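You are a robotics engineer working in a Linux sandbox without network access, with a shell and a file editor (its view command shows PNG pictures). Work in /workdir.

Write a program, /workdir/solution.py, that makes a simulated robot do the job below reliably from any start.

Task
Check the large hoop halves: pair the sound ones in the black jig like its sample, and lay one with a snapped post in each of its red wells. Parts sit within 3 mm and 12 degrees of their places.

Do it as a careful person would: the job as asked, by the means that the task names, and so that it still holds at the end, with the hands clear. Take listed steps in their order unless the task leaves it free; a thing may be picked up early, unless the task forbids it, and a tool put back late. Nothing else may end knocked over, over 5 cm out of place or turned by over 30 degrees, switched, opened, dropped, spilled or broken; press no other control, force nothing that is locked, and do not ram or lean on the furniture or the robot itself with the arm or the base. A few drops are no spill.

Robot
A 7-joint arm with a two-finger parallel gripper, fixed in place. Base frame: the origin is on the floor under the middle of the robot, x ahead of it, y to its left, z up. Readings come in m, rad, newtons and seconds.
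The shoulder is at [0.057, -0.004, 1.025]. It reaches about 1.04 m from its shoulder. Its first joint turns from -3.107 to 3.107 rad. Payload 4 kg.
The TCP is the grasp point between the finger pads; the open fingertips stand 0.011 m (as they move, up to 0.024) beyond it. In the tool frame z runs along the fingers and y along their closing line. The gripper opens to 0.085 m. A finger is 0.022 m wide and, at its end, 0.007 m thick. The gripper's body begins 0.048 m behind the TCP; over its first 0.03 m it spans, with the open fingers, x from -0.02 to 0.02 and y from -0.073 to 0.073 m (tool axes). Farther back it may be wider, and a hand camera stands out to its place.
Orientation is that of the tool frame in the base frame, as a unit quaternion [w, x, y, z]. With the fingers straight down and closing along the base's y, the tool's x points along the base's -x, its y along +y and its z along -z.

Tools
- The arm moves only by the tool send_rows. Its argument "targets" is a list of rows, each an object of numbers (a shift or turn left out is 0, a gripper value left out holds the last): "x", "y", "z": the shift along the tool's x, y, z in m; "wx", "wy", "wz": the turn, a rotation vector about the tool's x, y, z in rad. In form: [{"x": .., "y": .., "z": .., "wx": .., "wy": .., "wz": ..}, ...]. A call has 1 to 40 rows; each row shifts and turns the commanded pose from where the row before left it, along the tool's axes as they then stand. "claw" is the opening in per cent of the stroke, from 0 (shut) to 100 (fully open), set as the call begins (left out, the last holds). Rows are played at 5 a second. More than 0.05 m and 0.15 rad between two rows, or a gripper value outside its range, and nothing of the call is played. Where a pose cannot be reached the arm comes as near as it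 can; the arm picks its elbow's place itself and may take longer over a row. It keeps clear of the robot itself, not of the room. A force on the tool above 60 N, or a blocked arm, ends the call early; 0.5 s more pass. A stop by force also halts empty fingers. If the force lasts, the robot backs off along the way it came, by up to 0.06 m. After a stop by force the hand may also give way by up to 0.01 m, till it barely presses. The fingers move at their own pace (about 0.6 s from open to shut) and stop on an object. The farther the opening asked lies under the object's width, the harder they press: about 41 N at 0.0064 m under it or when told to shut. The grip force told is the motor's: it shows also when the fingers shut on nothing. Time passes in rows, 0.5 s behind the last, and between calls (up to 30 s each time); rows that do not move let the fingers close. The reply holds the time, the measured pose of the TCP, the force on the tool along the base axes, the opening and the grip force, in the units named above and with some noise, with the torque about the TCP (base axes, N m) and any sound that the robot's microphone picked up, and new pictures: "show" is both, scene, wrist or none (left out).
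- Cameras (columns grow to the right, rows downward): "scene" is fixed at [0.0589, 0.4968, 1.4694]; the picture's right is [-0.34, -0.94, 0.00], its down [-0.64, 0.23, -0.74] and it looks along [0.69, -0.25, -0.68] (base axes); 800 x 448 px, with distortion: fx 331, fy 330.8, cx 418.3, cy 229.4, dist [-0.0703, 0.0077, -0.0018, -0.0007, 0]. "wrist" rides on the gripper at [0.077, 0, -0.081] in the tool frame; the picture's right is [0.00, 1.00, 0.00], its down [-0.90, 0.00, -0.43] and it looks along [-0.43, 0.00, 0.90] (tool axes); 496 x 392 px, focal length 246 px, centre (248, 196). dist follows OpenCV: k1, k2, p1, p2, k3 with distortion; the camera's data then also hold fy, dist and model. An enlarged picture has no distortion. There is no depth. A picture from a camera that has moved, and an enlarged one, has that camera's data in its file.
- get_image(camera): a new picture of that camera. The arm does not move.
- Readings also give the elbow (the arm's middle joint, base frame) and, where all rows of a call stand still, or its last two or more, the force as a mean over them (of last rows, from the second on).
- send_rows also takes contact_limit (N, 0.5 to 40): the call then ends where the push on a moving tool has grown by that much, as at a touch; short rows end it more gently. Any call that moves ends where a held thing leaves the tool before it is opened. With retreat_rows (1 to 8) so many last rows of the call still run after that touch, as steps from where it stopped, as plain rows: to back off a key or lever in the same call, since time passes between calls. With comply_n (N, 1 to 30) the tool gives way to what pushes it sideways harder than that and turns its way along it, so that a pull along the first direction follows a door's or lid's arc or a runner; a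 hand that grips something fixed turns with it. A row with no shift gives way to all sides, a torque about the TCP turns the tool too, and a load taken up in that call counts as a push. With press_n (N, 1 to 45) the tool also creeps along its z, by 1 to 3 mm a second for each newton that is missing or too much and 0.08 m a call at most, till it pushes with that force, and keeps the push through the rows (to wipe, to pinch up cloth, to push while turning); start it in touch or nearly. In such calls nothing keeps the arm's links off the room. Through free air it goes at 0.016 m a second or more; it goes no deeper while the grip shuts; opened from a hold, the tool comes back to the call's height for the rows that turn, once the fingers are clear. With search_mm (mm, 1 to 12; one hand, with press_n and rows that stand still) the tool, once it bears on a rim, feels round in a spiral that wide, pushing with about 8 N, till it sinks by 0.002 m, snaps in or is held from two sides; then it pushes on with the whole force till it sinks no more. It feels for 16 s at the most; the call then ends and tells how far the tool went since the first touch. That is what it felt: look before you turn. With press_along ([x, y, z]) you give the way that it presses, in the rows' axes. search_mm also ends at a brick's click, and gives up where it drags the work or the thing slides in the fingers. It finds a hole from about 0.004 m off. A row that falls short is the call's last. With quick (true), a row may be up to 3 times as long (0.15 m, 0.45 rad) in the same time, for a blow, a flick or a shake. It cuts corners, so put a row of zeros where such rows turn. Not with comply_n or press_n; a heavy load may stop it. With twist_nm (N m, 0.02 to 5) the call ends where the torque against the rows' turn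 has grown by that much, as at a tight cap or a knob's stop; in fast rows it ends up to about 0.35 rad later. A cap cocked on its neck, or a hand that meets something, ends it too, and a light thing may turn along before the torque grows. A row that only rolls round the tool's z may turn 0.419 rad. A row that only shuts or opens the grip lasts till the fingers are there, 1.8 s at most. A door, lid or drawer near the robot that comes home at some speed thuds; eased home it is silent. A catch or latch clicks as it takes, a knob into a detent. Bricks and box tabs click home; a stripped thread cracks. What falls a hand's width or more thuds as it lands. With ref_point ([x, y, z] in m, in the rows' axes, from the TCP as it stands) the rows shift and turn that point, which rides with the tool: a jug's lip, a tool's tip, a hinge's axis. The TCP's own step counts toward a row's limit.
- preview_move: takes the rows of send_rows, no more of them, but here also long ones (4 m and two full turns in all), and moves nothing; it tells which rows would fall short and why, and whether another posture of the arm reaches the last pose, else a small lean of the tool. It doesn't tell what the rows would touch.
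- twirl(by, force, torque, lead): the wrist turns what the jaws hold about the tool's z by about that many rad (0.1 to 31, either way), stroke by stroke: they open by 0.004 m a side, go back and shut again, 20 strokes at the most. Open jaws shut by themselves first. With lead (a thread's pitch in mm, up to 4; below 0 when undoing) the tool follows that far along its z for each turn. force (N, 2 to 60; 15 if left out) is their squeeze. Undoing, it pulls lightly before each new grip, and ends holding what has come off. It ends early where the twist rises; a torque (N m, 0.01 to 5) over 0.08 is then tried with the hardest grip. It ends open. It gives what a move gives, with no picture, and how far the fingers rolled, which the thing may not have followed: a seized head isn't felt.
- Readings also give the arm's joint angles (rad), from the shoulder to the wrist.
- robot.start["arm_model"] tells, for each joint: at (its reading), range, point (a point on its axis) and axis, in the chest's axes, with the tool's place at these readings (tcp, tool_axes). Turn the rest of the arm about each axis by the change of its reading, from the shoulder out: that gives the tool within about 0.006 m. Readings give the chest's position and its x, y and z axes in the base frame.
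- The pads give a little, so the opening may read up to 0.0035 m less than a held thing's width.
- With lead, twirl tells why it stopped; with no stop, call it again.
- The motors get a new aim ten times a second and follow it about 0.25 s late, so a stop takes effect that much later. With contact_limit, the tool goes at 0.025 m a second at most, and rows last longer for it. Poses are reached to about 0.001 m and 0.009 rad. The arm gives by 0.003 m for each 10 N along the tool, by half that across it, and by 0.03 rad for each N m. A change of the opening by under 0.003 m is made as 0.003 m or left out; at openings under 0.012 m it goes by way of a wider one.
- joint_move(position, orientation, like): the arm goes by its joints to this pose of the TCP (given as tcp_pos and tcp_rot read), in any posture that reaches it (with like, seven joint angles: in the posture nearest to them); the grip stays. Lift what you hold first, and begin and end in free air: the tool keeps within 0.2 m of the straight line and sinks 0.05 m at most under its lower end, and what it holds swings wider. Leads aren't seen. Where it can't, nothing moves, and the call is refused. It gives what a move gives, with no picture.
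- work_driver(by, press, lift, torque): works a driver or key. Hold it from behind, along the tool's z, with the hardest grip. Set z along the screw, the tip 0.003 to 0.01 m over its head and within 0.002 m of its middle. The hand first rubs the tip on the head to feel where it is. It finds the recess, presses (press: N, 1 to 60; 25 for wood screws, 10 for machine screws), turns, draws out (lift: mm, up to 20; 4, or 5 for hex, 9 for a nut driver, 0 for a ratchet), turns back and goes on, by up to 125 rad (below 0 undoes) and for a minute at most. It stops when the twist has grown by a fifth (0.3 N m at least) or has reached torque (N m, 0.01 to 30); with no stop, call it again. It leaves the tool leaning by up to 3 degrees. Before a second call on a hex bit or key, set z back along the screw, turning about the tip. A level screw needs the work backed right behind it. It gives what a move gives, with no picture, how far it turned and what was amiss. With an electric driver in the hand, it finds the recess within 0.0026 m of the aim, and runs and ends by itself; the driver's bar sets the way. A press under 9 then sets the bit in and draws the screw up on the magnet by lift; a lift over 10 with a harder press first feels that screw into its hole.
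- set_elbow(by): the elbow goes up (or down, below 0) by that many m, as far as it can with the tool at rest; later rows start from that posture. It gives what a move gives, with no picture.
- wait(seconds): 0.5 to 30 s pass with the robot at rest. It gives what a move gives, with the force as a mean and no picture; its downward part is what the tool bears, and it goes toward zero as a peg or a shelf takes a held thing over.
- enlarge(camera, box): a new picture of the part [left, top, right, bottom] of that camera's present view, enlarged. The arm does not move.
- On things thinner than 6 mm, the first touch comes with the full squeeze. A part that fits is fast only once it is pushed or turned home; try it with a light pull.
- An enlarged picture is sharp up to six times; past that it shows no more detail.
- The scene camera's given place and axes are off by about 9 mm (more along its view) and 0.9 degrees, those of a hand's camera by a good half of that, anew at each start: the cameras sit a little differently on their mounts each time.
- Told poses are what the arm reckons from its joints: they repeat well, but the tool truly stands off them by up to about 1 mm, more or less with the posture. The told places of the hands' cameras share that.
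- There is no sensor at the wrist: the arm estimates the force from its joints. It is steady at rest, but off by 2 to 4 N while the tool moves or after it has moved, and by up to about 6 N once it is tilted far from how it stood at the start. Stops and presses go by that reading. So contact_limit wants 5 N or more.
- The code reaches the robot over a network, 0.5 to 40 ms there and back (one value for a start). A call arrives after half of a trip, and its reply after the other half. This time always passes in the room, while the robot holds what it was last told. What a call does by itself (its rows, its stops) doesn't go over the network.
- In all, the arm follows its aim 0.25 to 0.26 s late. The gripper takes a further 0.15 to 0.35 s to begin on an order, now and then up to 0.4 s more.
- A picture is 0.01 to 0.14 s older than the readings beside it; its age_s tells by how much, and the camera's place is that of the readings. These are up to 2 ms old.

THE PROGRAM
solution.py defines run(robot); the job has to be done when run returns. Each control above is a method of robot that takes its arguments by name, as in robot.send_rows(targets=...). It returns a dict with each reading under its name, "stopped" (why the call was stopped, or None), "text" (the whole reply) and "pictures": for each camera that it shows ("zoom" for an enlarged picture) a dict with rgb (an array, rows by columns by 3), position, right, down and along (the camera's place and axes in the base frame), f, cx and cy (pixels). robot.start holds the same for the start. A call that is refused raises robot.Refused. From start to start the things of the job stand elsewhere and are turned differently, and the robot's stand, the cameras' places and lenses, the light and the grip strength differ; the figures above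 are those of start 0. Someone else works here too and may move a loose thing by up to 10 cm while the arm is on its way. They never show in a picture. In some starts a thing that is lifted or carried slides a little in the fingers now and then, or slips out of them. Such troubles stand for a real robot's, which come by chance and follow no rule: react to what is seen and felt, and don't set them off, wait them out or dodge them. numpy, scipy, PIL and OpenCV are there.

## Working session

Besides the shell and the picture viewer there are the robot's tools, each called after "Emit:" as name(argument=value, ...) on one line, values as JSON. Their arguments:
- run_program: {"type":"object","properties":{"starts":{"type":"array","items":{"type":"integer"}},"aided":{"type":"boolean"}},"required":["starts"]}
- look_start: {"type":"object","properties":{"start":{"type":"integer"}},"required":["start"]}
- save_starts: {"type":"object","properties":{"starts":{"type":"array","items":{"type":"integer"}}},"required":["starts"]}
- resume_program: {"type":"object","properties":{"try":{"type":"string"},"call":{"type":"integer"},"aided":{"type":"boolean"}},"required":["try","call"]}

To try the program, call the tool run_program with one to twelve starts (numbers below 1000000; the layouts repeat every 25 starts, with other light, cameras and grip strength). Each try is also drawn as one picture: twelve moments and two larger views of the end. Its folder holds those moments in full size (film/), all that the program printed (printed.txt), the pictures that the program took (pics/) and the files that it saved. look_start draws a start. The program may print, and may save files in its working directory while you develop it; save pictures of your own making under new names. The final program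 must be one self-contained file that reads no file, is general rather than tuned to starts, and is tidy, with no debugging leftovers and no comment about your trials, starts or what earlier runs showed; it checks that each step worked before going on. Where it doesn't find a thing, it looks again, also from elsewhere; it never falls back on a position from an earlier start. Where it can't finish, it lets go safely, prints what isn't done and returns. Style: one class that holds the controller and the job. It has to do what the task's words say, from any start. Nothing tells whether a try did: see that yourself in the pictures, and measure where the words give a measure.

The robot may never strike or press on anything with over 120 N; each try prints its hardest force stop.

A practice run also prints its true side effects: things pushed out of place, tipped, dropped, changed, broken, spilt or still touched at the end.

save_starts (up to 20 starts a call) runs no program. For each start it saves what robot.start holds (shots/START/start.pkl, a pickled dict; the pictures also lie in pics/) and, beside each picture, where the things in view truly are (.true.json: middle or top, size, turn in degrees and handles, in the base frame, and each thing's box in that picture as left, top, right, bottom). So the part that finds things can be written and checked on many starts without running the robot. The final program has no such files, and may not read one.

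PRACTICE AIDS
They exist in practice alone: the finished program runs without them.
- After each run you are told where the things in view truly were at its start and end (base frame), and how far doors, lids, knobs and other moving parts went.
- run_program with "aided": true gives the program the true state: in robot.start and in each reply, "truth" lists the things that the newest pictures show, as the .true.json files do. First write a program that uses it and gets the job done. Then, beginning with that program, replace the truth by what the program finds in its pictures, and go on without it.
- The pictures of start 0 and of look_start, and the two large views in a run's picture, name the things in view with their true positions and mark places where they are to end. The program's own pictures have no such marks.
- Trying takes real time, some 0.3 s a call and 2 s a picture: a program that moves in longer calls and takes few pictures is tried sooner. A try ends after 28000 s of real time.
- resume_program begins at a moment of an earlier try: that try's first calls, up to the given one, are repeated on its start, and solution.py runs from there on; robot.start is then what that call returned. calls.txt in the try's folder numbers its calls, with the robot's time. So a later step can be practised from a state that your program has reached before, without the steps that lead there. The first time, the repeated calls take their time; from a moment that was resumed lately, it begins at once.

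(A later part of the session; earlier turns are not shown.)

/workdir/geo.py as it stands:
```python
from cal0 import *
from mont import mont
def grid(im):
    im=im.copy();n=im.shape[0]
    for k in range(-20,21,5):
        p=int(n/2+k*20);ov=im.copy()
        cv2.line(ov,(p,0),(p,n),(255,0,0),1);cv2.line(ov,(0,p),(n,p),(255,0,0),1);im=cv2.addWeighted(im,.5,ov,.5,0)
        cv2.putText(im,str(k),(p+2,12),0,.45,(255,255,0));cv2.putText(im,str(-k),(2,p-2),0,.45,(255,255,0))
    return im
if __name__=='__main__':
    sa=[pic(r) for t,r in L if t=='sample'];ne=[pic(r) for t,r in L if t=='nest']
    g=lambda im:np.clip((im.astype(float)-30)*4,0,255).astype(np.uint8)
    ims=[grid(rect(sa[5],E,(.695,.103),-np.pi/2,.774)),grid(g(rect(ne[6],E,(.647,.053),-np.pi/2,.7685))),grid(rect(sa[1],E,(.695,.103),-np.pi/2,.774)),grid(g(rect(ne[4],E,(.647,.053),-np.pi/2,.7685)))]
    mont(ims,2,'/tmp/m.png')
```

```bash
cd /workdir && ls shots/0 shots/0/pics runs/007_start1 runs/007_start1/pics | head -80 && python3 - <<'E'
import json,glob
for s in (0,7):
    for f in sorted(glob.glob(f'shots/{s}/pics/*.true.json')):
        d=json.load(open(f))
        print(f)
        for t in (d if isinstance(d,list) else d.get('things',d)):
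            print('  ',t)
E
cat geo2.py | head -60; cat mont.py dbg.py t3.py
```

```text
runs/007_start1:
calls.txt
film
film.png
log.pkl
pics
printed.txt
solution.py

runs/007_start1/pics:
000_scene.json
000_scene.png
000_wrist.json
000_wrist.png
001_wrist.json
001_wrist.png
003_wrist.json
003_wrist.png
004_wrist.json
004_wrist.png
006_wrist.json
006_wrist.png
007_wrist.json
007_wrist.png
009_wrist.json
009_wrist.png
011_zoom.json
011_zoom.png
017_zoom.json
017_zoom.png
023_zoom.json
023_zoom.png
029_zoom.json
029_zoom.png
035_zoom.json
035_zoom.png
041_zoom.json
041_zoom.png
047_zoom.json
047_zoom.png
054_zoom.json
054_zoom.png
060_zoom.json
060_zoom.png
066_zoom.json
066_zoom.png
072_zoom.json
072_zoom.png
078_zoom.json
078_zoom.png
083_zoom.json
083_zoom.png
089_zoom.json
089_zoom.png
095_zoom.json
095_zoom.png
101_zoom.json
101_zoom.png
107_zoom.json
107_zoom.png
113_zoom.json
113_zoom.png
119_zoom.json
119_zoom.png
124_zoom.json
124_zoom.png
130_zoom.json
130_zoom.png
136_zoom.json
136_zoom.png
138_zoom.json
138_zoom.png
149_zoom.json
149_zoom.png
155_zoom.json
155_zoom.png
160_zoom.json
160_zoom.png
165_zoom.json
165_zoom.png
shots/0/pics/000_scene.true.json
   {'name': 'black pairing jig', 'centre': [0.675, -0.05, 0.767], 'size': [0.266, 0.122, 0.014], 'yaw': -90.0, 'tilt': 0, 'foot_top_z': [0.76, 0.774], 'box': [470, 206, 561, 251]}
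   {'name': 'post half', 'centre': [0.515, -0.12, 0.764], 'size': [0.021, 0.031, 0.008], 'yaw': -65.0, 'tilt': 0, 'foot_top_z': [0.76, 0.768], 'box': [560, 251, 572, 260]}
   {'name': 'beaded catch half', 'centre': [0.611, 0.196, 0.764], 'size': [0.019, 0.03, 0.008], 'yaw': 50.0, 'tilt': 0, 'foot_top_z': [0.76, 0.768], 'box': [450, 257, 459, 266]}
   {'name': 'post half', 'centre': [0.578, 0.119, 0.764], 'size': [0.021, 0.031, 0.008], 'yaw': -179.0, 'tilt': 0, 'foot_top_z': [0.76, 0.768], 'box': [479, 258, 490, 266]}
   {'name': 'broken hoop half', 'centre': [0.538, 0.025, 0.764], 'size': [0.019, 0.029, 0.008], 'yaw': 117.0, 'tilt': 0, 'foot_top_z': [0.76, 0.768], 'box': [513, 260, 525, 267]}
   {'name': 'beaded catch half', 'centre': [0.523, -0.025, 0.764], 'size': [0.019, 0.03, 0.008], 'yaw': -30.0, 'tilt': 0, 'foot_top_z': [0.76, 0.768], 'box': [531, 259, 543, 266]}
   {'name': 'post half', 'centre': [0.566, 0.229, 0.764], 'size': [0.021, 0.031, 0.008], 'yaw': 176.0, 'tilt': 0, 'foot_top_z': [0.76, 0.768], 'box': [444, 272, 456, 281]}
   {'name': 'post half', 'centre': [0.492, 0.19, 0.764], 'size': [0.021, 0.031, 0.008], 'yaw': -178.0, 'tilt': 0, 'foot_top_z': [0.76, 0.768], 'box': [470, 288, 482, 298]}
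   {'name': 'beaded catch half', 'centre': [0.735, -0.306, 0.764], 'size': [0.019, 0.03, 0.008], 'yaw': 82.0, 'tilt': 0, 'foot_top_z': [0.76, 0.768]}
   {'name': 'post half', 'centre': [0.536, -0.231, 0.764], 'size': [0.021, 0.031, 0.008], 'yaw': -99.0, 'tilt': 0, 'foot_top_z': [0.76, 0.768], 'box': [586, 238, 595, 245]}
   {'name': 'beaded catch half', 'centre': [0.626, -0.249, 0.764], 'size': [0.019, 0.03, 0.008], 'yaw': -49.0, 'tilt': 0, 'foot_top_z': [0.76, 0.768], 'box': [571, 219, 581, 225]}
   {'name': 'post half', 'centre': [0.555, -0.173, 0.764], 'size': [0.021, 0.031, 0.008], 'yaw': 67.0, 'tilt': 0, 'foot_top_z': [0.76, 0.768], 'box': [567, 238, 575, 245]}
   {'name': 'beaded catch half', 'centre': [0.566, -0.115, 0.764], 'size': [0.019, 0.03, 0.008], 'yaw': -89.0, 'tilt': 0, 'foot_top_z': [0.76, 0.768]}
   {'name': 'broken hoop half', 'centre': [0.64, -0.366, 0.764], 'size': [0.019, 0.029, 0.008], 'yaw': 65.0, 'tilt': 0, 'foot_top_z': [0.76, 0.768]}
   {'name': 'post half', 'centre': [0.494, -0.303, 0.764], 'size': [0.021, 0.031, 0.008], 'yaw': 116.0, 'tilt': 0, 'foot_top_z': [0.76, 0.768], 'box': [612, 241, 623, 247]}
   {'name': 'beaded catch half', 'centre': [0.598, -0.296, 0.764], 'size': [0.019, 0.03, 0.008], 'yaw': 74.0, 'tilt': 0, 'foot_top_z': [0.76, 0.768]}
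shots/0/pics/000_wrist.true.json
   {'name': 'black pairing jig', 'centre': [0.675, -0.05, 0.767], 'size': [0.266, 0.122, 0.014], 'yaw': -90.0, 'tilt': 0, 'foot_top_z': [0.76, 0.774], 'box': [333, 274, 481, 320]}
   {'name': 'post half', 'centre': [0.515, -0.12, 0.764], 'size': [0.021, 0.031, 0.008], 'yaw': -65.0, 'tilt': 0, 'foot_top_z': [0.76, 0.768], 'box': [380, 225, 395, 241]}
   {'name': 'beaded catch half', 'centre': [0.611, 0.196, 0.764], 'size': [0.019, 0.03, 0.008], 'yaw': 50.0, 'tilt': 0, 'foot_top_z': [0.76, 0.768]}
   {'name': 'post half', 'centre': [0.578, 0.119, 0.764], 'size': [0.021, 0.031, 0.008], 'yaw': -179.0, 'tilt': 0, 'foot_top_z': [0.76, 0.768]}
   {'name': 'broken hoop half', 'centre': [0.538, 0.025, 0.764], 'size': [0.019, 0.029, 0.008], 'yaw': 117.0, 'tilt': 0, 'foot_top_z': [0.76, 0.768], 'box': [458, 236, 472, 249]}
   {'name': 'beaded catch half', 'centre': [0.523, -0.025, 0.764], 'size': [0.019, 0.03, 0.008], 'yaw': -30.0, 'tilt': 0, 'foot_top_z': [0.76, 0.768], 'box': [433, 229, 447, 242]}
   {'name': 'post half', 'centre': [0.566, 0.229, 0.764], 'size': [0.021, 0.031, 0.008], 'yaw': 176.0, 'tilt': 0, 'foot_top_z': [0.76, 0.768]}
   {'name': 'post half', 'centre': [0.492, 0.19, 0.764], 'size': [0.021, 0.031, 0.008], 'yaw': -178.0, 'tilt': 0, 'foot_top_z': [0.76, 0.768]}
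   {'name': 'beaded catch half', 'centre': [0.735, -0.306, 0.764], 'size': [0.019, 0.03, 0.008], 'yaw': 82.0, 'tilt': 0, 'foot_top_z': [0.76, 0.768], 'box': [270, 313, 280, 326]}
   {'name': 'post half', 'centre': [0.536, -0.231, 0.764], 'size': [0.021, 0.031, 0.008], 'yaw': -99.0, 'tilt': 0, 'foot_top_z': [0.76, 0.768], 'box': [314, 233, 329, 250]}
   {'name': 'beaded catch half', 'centre': [0.626, -0.249, 0.764], 'size': [0.019, 0.03, 0.008], 'yaw': -49.0, 'tilt': 0, 'foot_top_z': [0.76, 0.768], 'box': [302, 274, 312, 287]}
   {'name': 'post half', 'centre': [0.555, -0.173, 0.764], 'size': [0.021, 0.031, 0.008], 'yaw': 67.0, 'tilt': 0, 'foot_top_z': [0.76, 0.768]}
   {'name': 'beaded catch half', 'centre': [0.566, -0.115, 0.764], 'size': [0.019, 0.03, 0.008], 'yaw': -89.0, 'tilt': 0, 'foot_top_z': [0.76, 0.768], 'box': [377, 248, 391, 263]}
   {'name': 'broken hoop half', 'centre': [0.64, -0.366, 0.764], 'size': [0.019, 0.029, 0.008], 'yaw': 65.0, 'tilt': 0, 'foot_top_z': [0.76, 0.768], 'box': [242, 279, 250, 292]}
   {'name': 'post half', 'centre': [0.494, -0.303, 0.764], 'size': [0.021, 0.031, 0.008], 'yaw': 116.0, 'tilt': 0, 'foot_top_z': [0.76, 0.768], 'box': [276, 213, 290, 229]}
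   {'name': 'beaded catch half', 'centre': [0.598, -0.296, 0.764], 'size': [0.019, 0.03, 0.008], 'yaw': 74.0, 'tilt': 0, 'foot_top_z': [0.76, 0.768], 'box': [277, 262, 289, 276]}
shots/7/pics/000_scene.true.json
   {'name': 'black pairing jig', 'centre': [0.371, 0.513, 0.767], 'size': [0.266, 0.122, 0.014], 'yaw': -45.0, 'tilt': 0, 'foot_top_z': [0.76, 0.774], 'box': [241, 297, 344, 426]}
   {'name': 'post half', 'centre': [0.621, 0.486, 0.764], 'size': [0.021, 0.031, 0.008], 'yaw': -85.0, 'tilt': 0, 'foot_top_z': [0.76, 0.768], 'box': [188, 329, 203, 338]}
   {'name': 'beaded catch half', 'centre': [0.133, 0.645, 0.764], 'size': [0.019, 0.03, 0.008], 'yaw': -139.0, 'tilt': 0, 'foot_top_z': [0.76, 0.768], 'box': [380, 424, 390, 441]}
   {'name': 'post half', 'centre': [0.103, 0.528, 0.764], 'size': [0.021, 0.031, 0.008], 'yaw': -47.0, 'tilt': 0, 'foot_top_z': [0.76, 0.768], 'box': [397, 364, 411, 378]}
   {'name': 'broken hoop half', 'centre': [0.247, 0.472, 0.764], 'size': [0.019, 0.029, 0.008], 'yaw': 118.0, 'tilt': 0, 'foot_top_z': [0.76, 0.768], 'box': [339, 336, 351, 348]}
   {'name': 'beaded catch half', 'centre': [0.227, 0.407, 0.764], 'size': [0.019, 0.03, 0.008], 'yaw': -21.0, 'tilt': 0, 'foot_top_z': [0.76, 0.768], 'box': [354, 310, 365, 321]}
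   {'name': 'post half', 'centre': [0.057, 0.686, 0.764], 'size': [0.021, 0.031, 0.008], 'yaw': 20.0, 'tilt': 0, 'foot_top_z': [0.76, 0.768], 'box': [415, 450, 428, 469]}
   {'name': 'beaded catch half', 'centre': [0.195, 0.614, 0.764], 'size': [0.019, 0.03, 0.008], 'yaw': -138.0, 'tilt': 0, 'foot_top_z': [0.76, 0.768], 'box': [352, 404, 362, 421]}
   {'name': 'post half', 'centre': [0.191, 0.689, 0.764], 'size': [0.021, 0.031, 0.008], 'yaw': -102.0, 'tilt': 0, 'foot_top_z': [0.76, 0.768], 'box': [345, 446, 361, 461]}
   {'name': 'beaded catch half', 'centre': [0.484, 0.242, 0.764], 'size': [0.019, 0.03, 0.008], 'yaw': -67.0, 'tilt': 0, 'foot_top_z': [0.76, 0.768], 'box': [274, 249, 286, 254]}
   {'name': 'post half', 'centre': [0.168, 0.574, 0.764], 'size': [0.021, 0.031, 0.008], 'yaw': 75.0, 'tilt': 0, 'foot_top_z': [0.76, 0.768], 'box': [364, 386, 379, 398]}
   {'name': 'beaded catch half', 'centre': [0.554, 0.313, 0.764], 'size': [0.019, 0.03, 0.008], 'yaw': -33.0, 'tilt': 0, 'foot_top_z': [0.76, 0.768], 'box': [241, 269, 253, 276]}
   {'name': 'post half', 'centre': [0.323, 0.329, 0.764], 'size': [0.021, 0.031, 0.008], 'yaw': -88.0, 'tilt': 0, 'foot_top_z': [0.76, 0.768], 'box': [322, 280, 335, 288]}
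   {'name': 'beaded catch half', 'centre': [0.534, 0.379, 0.764], 'size': [0.019, 0.03, 0.008], 'yaw': -24.0, 'tilt': 0, 'foot_top_z': [0.76, 0.768], 'box': [239, 291, 251, 300]}
   {'name': 'broken hoop half', 'centre': [0.469, 0.319, 0.764], 'size': [0.019, 0.029, 0.008], 'yaw': 93.0, 'tilt': 0, 'foot_top_z': [0.76, 0.768], 'box': [270, 273, 282, 280]}
   {'name': 'post half', 'centre': [0.596, 0.391, 0.764], 'size': [0.021, 0.031, 0.008], 'yaw': 28.0, 'tilt': 0, 'foot_top_z': [0.76, 0.768], 'box': [216, 292, 226, 304]}
shots/7/pics/000_wrist.true.json
   {'name': 'black pairing jig', 'centre': [0.371, 0.513, 0.767], 'size': [0.266, 0.122, 0.014], 'yaw': -45.0, 'tilt': 0, 'foot_top_z': [0.76, 0.774], 'box': [224, 271, 352, 361]}
   {'name': 'post half', 'centre': [0.621, 0.486, 0.764], 'size': [0.021, 0.031, 0.008], 'yaw': -85.0, 'tilt': 0, 'foot_top_z': [0.76, 0.768], 'box': [266, 383, 274, 392]}
   {'name': 'beaded catch half', 'centre': [0.133, 0.645, 0.764], 'size': [0.019, 0.03, 0.008], 'yaw': -139.0, 'tilt': 0, 'foot_top_z': [0.76, 0.768], 'box': [365, 219, 386, 231]}
   {'name': 'post half', 'centre': [0.103, 0.528, 0.764], 'size': [0.021, 0.031, 0.008], 'yaw': -47.0, 'tilt': 0, 'foot_top_z': [0.76, 0.768], 'box': [298, 203, 316, 219]}
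   {'name': 'broken hoop half', 'centre': [0.247, 0.472, 0.764], 'size': [0.019, 0.029, 0.008], 'yaw': 118.0, 'tilt': 0, 'foot_top_z': [0.76, 0.768], 'box': [264, 271, 277, 283]}
   {'name': 'beaded catch half', 'centre': [0.227, 0.407, 0.764], 'size': [0.019, 0.03, 0.008], 'yaw': -21.0, 'tilt': 0, 'foot_top_z': [0.76, 0.768], 'box': [229, 263, 243, 274]}
   {'name': 'post half', 'centre': [0.057, 0.686, 0.764], 'size': [0.021, 0.031, 0.008], 'yaw': 20.0, 'tilt': 0, 'foot_top_z': [0.76, 0.768], 'box': [401, 176, 423, 191]}
   {'name': 'beaded catch half', 'centre': [0.195, 0.614, 0.764], 'size': [0.019, 0.03, 0.008], 'yaw': -138.0, 'tilt': 0, 'foot_top_z': [0.76, 0.768], 'box': [342, 250, 347, 260]}
   {'name': 'post half', 'centre': [0.191, 0.689, 0.764], 'size': [0.021, 0.031, 0.008], 'yaw': -102.0, 'tilt': 0, 'foot_top_z': [0.76, 0.768], 'box': [383, 244, 399, 260]}
   {'name': 'beaded catch half', 'centre': [0.484, 0.242, 0.764], 'size': [0.019, 0.03, 0.008], 'yaw': -67.0, 'tilt': 0, 'foot_top_z': [0.76, 0.768], 'box': [162, 350, 170, 360]}
   {'name': 'post half', 'centre': [0.168, 0.574, 0.764], 'size': [0.021, 0.031, 0.008], 'yaw': 75.0, 'tilt': 0, 'foot_top_z': [0.76, 0.768], 'box': [323, 235, 339, 250]}
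   {'name': 'beaded catch half', 'centre': [0.554, 0.313, 0.764], 'size': [0.019, 0.03, 0.008], 'yaw': -33.0, 'tilt': 0, 'foot_top_z': [0.76, 0.768], 'box': [195, 369, 206, 377]}
   {'name': 'post half', 'centre': [0.323, 0.329, 0.764], 'size': [0.021, 0.031, 0.008], 'yaw': -88.0, 'tilt': 0, 'foot_top_z': [0.76, 0.768], 'box': [193, 298, 204, 311]}
   {'name': 'beaded catch half', 'centre': [0.534, 0.379, 0.764], 'size': [0.019, 0.03, 0.008], 'yaw': -24.0, 'tilt': 0, 'foot_top_z': [0.76, 0.768], 'box': [222, 364, 233, 372]}
   {'name': 'broken hoop half', 'centre': [0.469, 0.319, 0.764], 'size': [0.019, 0.029, 0.008], 'yaw': 93.0, 'tilt': 0, 'foot_top_z': [0.76, 0.768], 'box': [195, 345, 204, 356]}
   {'name': 'post half', 'centre': [0.596, 0.391, 0.764], 'size': [0.021, 0.031, 0.008], 'yaw': 28.0, 'tilt': 0, 'foot_top_z': [0.76, 0.768], 'box': [227, 378, 238, 386]}
from geo import *
from scipy.ndimage import map_coordinates
pa=[pic(r) for t,r in L if t=='part']
# params: x y yaw ztop zknuckle a0 a1 w0 w1 R rk
def outline(q,side):
    x,y,yaw,zt,zk,a0,a1,w0,w1,R,rk=q
    t=np.linspace(.04,.96,30);a=np.radians(a0+(a1-a0)*t);w=w0+w1*np.sin(np.pi*t)
    u=np.c_[side*np.sin(a),-np.cos(a)]
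    P=[u*(R+w)[:,None],u*(R-w)[:,None]];N=[u,-u]
    for aa,sg in ((a1,1),)+(((a0,-1),) if side<0 else ()):
        aa=np.radians(aa);e=np.array([side*np.sin(aa),-np.cos(aa)]);P.append(np.outer(R+np.linspace(-.8,.8,5),e));N.append(np.tile(sg*np.array([side*np.cos(aa),np.sin(aa)]),(5,1)))
    n=sum(map(len,P))
    b=np.radians(np.linspace(60,300,16));k=np.c_[side*np.cos(b),np.sin(b)];P.append(k*rk+[0,-R]);N.append(k)
    P=np.vstack(P);N=np.vstack(N);z=np.r_[np.full(n,zt),np.full(16,zk)]
    Rm=Ro.from_euler('z',yaw,degrees=True).as_matrix()
    return (np.c_[P,z]@Rm.T+[x,y,0])/1000,np.c_[N,0*z]@Rm.T
def edges(c,P,N,span):
    s=np.linspace(-span,span,41);Q=P[:,None]+N[:,None]*s[None,:,None]/1000
    uv=proj(c,E,Q);g=map_coordinates(cv2.GaussianBlur(c['rgb'][...,0].astype(float),(0,0),.7),[uv[...,1],uv[...,0]],order=1,cval=np.nan)
    hi=g[:,:10].max(1);lo=g[:,-8:].mean(1);ok=hi-lo>70
    off=(np.clip((g-lo[:,None])/(hi-lo+1e-6)[:,None]*4-1.5,0,1)[:,::-1]);off=np.maximum.accumulate(off,axis=1).sum(1)-20.5
    return ok,P+N*(off*span/20/1000)[:,None]
def fit(views,q,side):
    q=np.array(q,float);sh=np.zeros(2*len(views))
    for span in (2,2,1.2,.8,.6,.6):
        P,N=outline(q,side);ob=[]
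        for i,c in enumerate(views):
            ok,Q=edges(c,P+np.r_[sh[2*i:2*i+2],0]/1000,N,span);ob.append((c,ok,proj(c,E,Q[ok])))
        def res(x):
            P,N=outline(x[:11],side);out=[x[11:]*.5]
            for i,(c,ok,uv) in enumerate(ob):
                out.append(((back(c,E,uv,P[ok,2])-P[ok]-np.r_[x[11+2*i:13+2*i],0]/1000)*N[ok]).sum(1)*1000)
            return np.concatenate(out)
        s=least_squares(res,np.r_[q,sh],loss='cauchy',f_scale=.15);q=s.x[:11];sh=s.x[11:]
    print(q.round(2),np.median(np.abs(s.fun)).round(3),sh.round(2));return q
def init(c,yaw,off):
    return (np.array(c)*1000-Ro.from_euler('z',yaw,degrees=True).apply([*off,0])[:2]).tolist()+[yaw]
qc=fit(pa[0:6],init([.543,-.087],-14,(6.8,-1.6))+[767.6,767.6,15,152,1.5,.7,14,2.7],1)
qb=fit(pa[6:12],init([.568,-.196],169,(-6.8,-2))+[767.6,763.6,14,145,1.5,.7,14,2.7],-1)
qp=fit(pa[12:18],init([.532,.167],-130,(-5.6,-1.1))+[767.6,763.6,14,145,1.5,.7,14,2.7],-1)
sa=[pic(r) for t,r in L if t=='sample']
fit(sa,[693.6,102.1,-90,773.6,773.6,15,152,1.5,.7,14,2.7],1)
fit(sa,[693.6,102.1,-90,773.6,773.6,14,145,1.5,.7,14,2.7],-1)
f=lambda c,q,z:grid(rect(c,E,q[:2]/1000,np.radians(q[2]),z/1000))[60:820,60:820]
mont([f(pa[2],qc,qc[3]),f(pa[8],qb,qb[3]),f(pa[14],qp,764),f(pa[12],qp,764),f(pa[17],qp,764),f(pa[4],qc,qc[3])],3,'/tmp/m.png')
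import pickle,numpy as np,cv2,sys,glob
def mont(ims,n,out):
    ims=list(ims)
    while len(ims)%n: ims.append(np.zeros_like(ims[0]))
    m=np.vstack([np.hstack(ims[i:i+n]) for i in range(0,len(ims),n)])
    cv2.imwrite(out,m[...,::-1])
if __name__=='__main__':
    L=pickle.load(open(glob.glob(sys.argv[1]+'/**/log.pkl',recursive=True)[0],'rb'))
    ims=[list(r['pictures'].values())[0]['rgb'] for t,r in L]
    for k in range(0,len(ims),16): mont(ims[k:k+16],4,f'/tmp/m{k//16}.png')
import sys;sys.path.insert(0,'src')
from a_vision import *
from mont import mont
def overlay(v,h,k=1):
    im=cv2.resize(v.rgb,None,fx=k,fy=k,interpolation=cv2.INTER_CUBIC).copy()
    if h is None: return im
    P,N=outline(SIDE[h.kind]);W=to_world(h,P)
    e,f=bright_edges(v,whiteness(v),W,N@h.rot.T,.0005+1.5*pixel_size(v,h.pos))
    for a,b,ok in zip(project(v,W),project(v,e),f):
        cv2.circle(im,tuple(int(x) for x in np.round((a+.5)*k-.5)),2,(255,0,0) if ok else (255,255,0),-1)
        if ok: cv2.circle(im,tuple(int(x) for x in np.round((b+.5)*k-.5)),1,(0,0,255),-1)
    cv2.putText(im,f'{h.kind} {h.score:.2f}',(5,20),0,.6,(255,255,0),2)
    return im
import pickle,sys
from dbg import *
L=pickle.load(open(sys.argv[1]+'/log.pkl','rb'))
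ims=[]
for tag,p,P,m in L:
    if tag in sys.argv[2:]:
        v=make_view(p,m);w=whiteness(v);h=max([fit_half(v,w,g) for g in guess_halves(v,w,P,.003)],key=lambda h:h.score)
        ims.append(overlay(v,h,2)[220:680,200:820])
mont(ims,3,'/tmp/m.png')
```

View /workdir/start0/pics/000_scene.png

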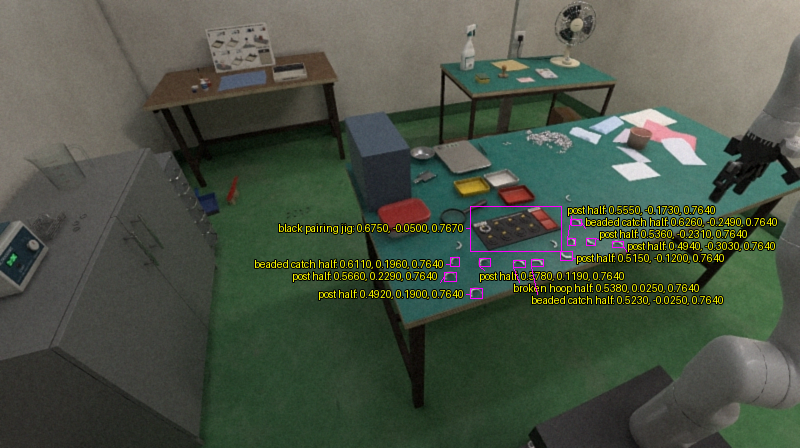

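```bash
cd /workdir && cat > lay.py <<'E'
import json,glob,numpy as np,cv2
img=np.full((800,1500,3),255,np.uint8)
def px(p): return (int(750+p[0]*1500),int(400-p[1]*1500))
cv2.rectangle(img,px((-.133,.061)),px((.133,-.061)),(0,0,0),1)
cv2.rectangle(img,px((-.405,.185)),px((-.255,.075)),(0,0,255),1)
for s in range(20):
    T={}
    for f in sorted(glob.glob(f'shots/{s}/pics/*.true.json')):
        d=json.load(open(f))
        for t in (d if isinstance(d,list) else d.get('things',d)): T[tuple(t['centre'])]=t
    T=list(T.values())
    j=[t for t in T if 'jig' in t['name']]
    if not j: continue
    j=j[0];a=np.radians(j['yaw']);R=np.array([[np.cos(a),-np.sin(a)],[np.sin(a),np.cos(a)]])
    rs=[]
    for t in T:
        if 'half' in t['name']:
            p=(np.array(t['centre'][:2])-j['centre'][:2])@R
            r=np.hypot(t['centre'][0]-.057,t['centre'][1]);rs.append(r)
            cv2.circle(img,px(p),4,(0,0,255) if r>.72 else (0,128,0),-1)
            if p[1]>0: cv2.putText(img,str(s),px(p),0,.4,(0,0,0))
    print(s,j['centre'],j['yaw'],np.sort(rs)[::-1][:5].round(2),round(min(rs),2),{t['name'] for t in T if 'half' not in t['name']})
cv2.imwrite('/tmp/m.png',img)
E
python3 lay.py; python3 -c "
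import cv2
a=cv2.imread('/workdir/runs/007_start1/pics/001_wrist.png');cv2.imwrite('/tmp/o.png',cv2.resize(a,None,fx=2.5,fy=2.5,interpolation=cv2.INTER_CUBIC))"
```

```text
0 [0.675, -0.05, 0.767] -90.0 [0.74 0.69 0.62 0.62 0.59] 0.47 {'black pairing jig'}
1 [0.675, 0.0, 0.767] -90.0 [0.75 0.74 0.7  0.66 0.63] 0.49 {'black pairing jig'}
2 [0.675, -0.05, 0.767] -90.0 [0.82 0.73 0.72 0.65 0.64] 0.45 {'black pairing jig'}
3 [0.725, -0.05, 0.767] -90.0 [0.88 0.74 0.7  0.69 0.68] 0.52 {'black pairing jig'}
4 [0.675, -0.05, 0.767] -90.0 [0.79 0.73 0.69 0.66 0.64] 0.45 {'black pairing jig'}
5 [0.625, 0.3, 0.767] -90.0 [0.9  0.78 0.78 0.69 0.67] 0.42 {'black pairing jig'}
6 [0.725, 0.0, 0.767] -90.0 [0.79 0.71 0.68 0.67 0.65] 0.51 {'black pairing jig'}
7 [0.371, 0.513, 0.767] -45.0 [0.74 0.7  0.69 0.67 0.65] 0.42 {'black pairing jig'}
8 [0.725, 0.05, 0.767] -90.0 [0.85 0.82 0.79 0.73 0.7 ] 0.5 {'black pairing jig'}
9 [0.675, 0.05, 0.767] -90.0 [0.8  0.71 0.65 0.63 0.62] 0.47 {'black pairing jig'}
10 [0.575, 0.15, 0.767] -90.0 [0.64 0.57 0.49 0.49 0.48] 0.37 {'black pairing jig'}
11 [0.675, -0.05, 0.767] -90.0 [0.78 0.75 0.69 0.69 0.66] 0.47 {'black pairing jig'}
12 [0.675, 0.05, 0.767] -90.0 [0.83 0.76 0.72 0.71 0.68] 0.44 {'black pairing jig'}
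13 [0.675, -0.05, 0.767] -90.0 [0.74 0.71 0.69 0.64 0.63] 0.45 {'black pairing jig'}
14 [0.725, -0.05, 0.767] -90.0 [0.78 0.72 0.71 0.71 0.69] 0.54 {'black pairing jig'}
15 [0.625, -0.1, 0.767] -90.0 [0.6  0.57 0.55 0.51 0.51] 0.4 {'packing box', 'magnifying glass', 'lid', 'black pairing jig'}
16 [0.675, 0.0, 0.767] -90.0 [0.81 0.72 0.71 0.68 0.68] 0.47 {'black pairing jig'}
17 [0.675, 0.0, 0.767] -90.0 [0.73 0.68 0.68 0.66 0.64] 0.44 {'broken parts tray', 'black pairing jig'}
18 [0.725, -0.1, 0.767] -90.0 [0.79 0.76 0.7  0.67 0.64] 0.5 {'black pairing jig'}
19 [0.725, -0.05, 0.767] -90.0 [0.8  0.73 0.71 0.66 0.63] 0.5 {'black pairing jig'}
```

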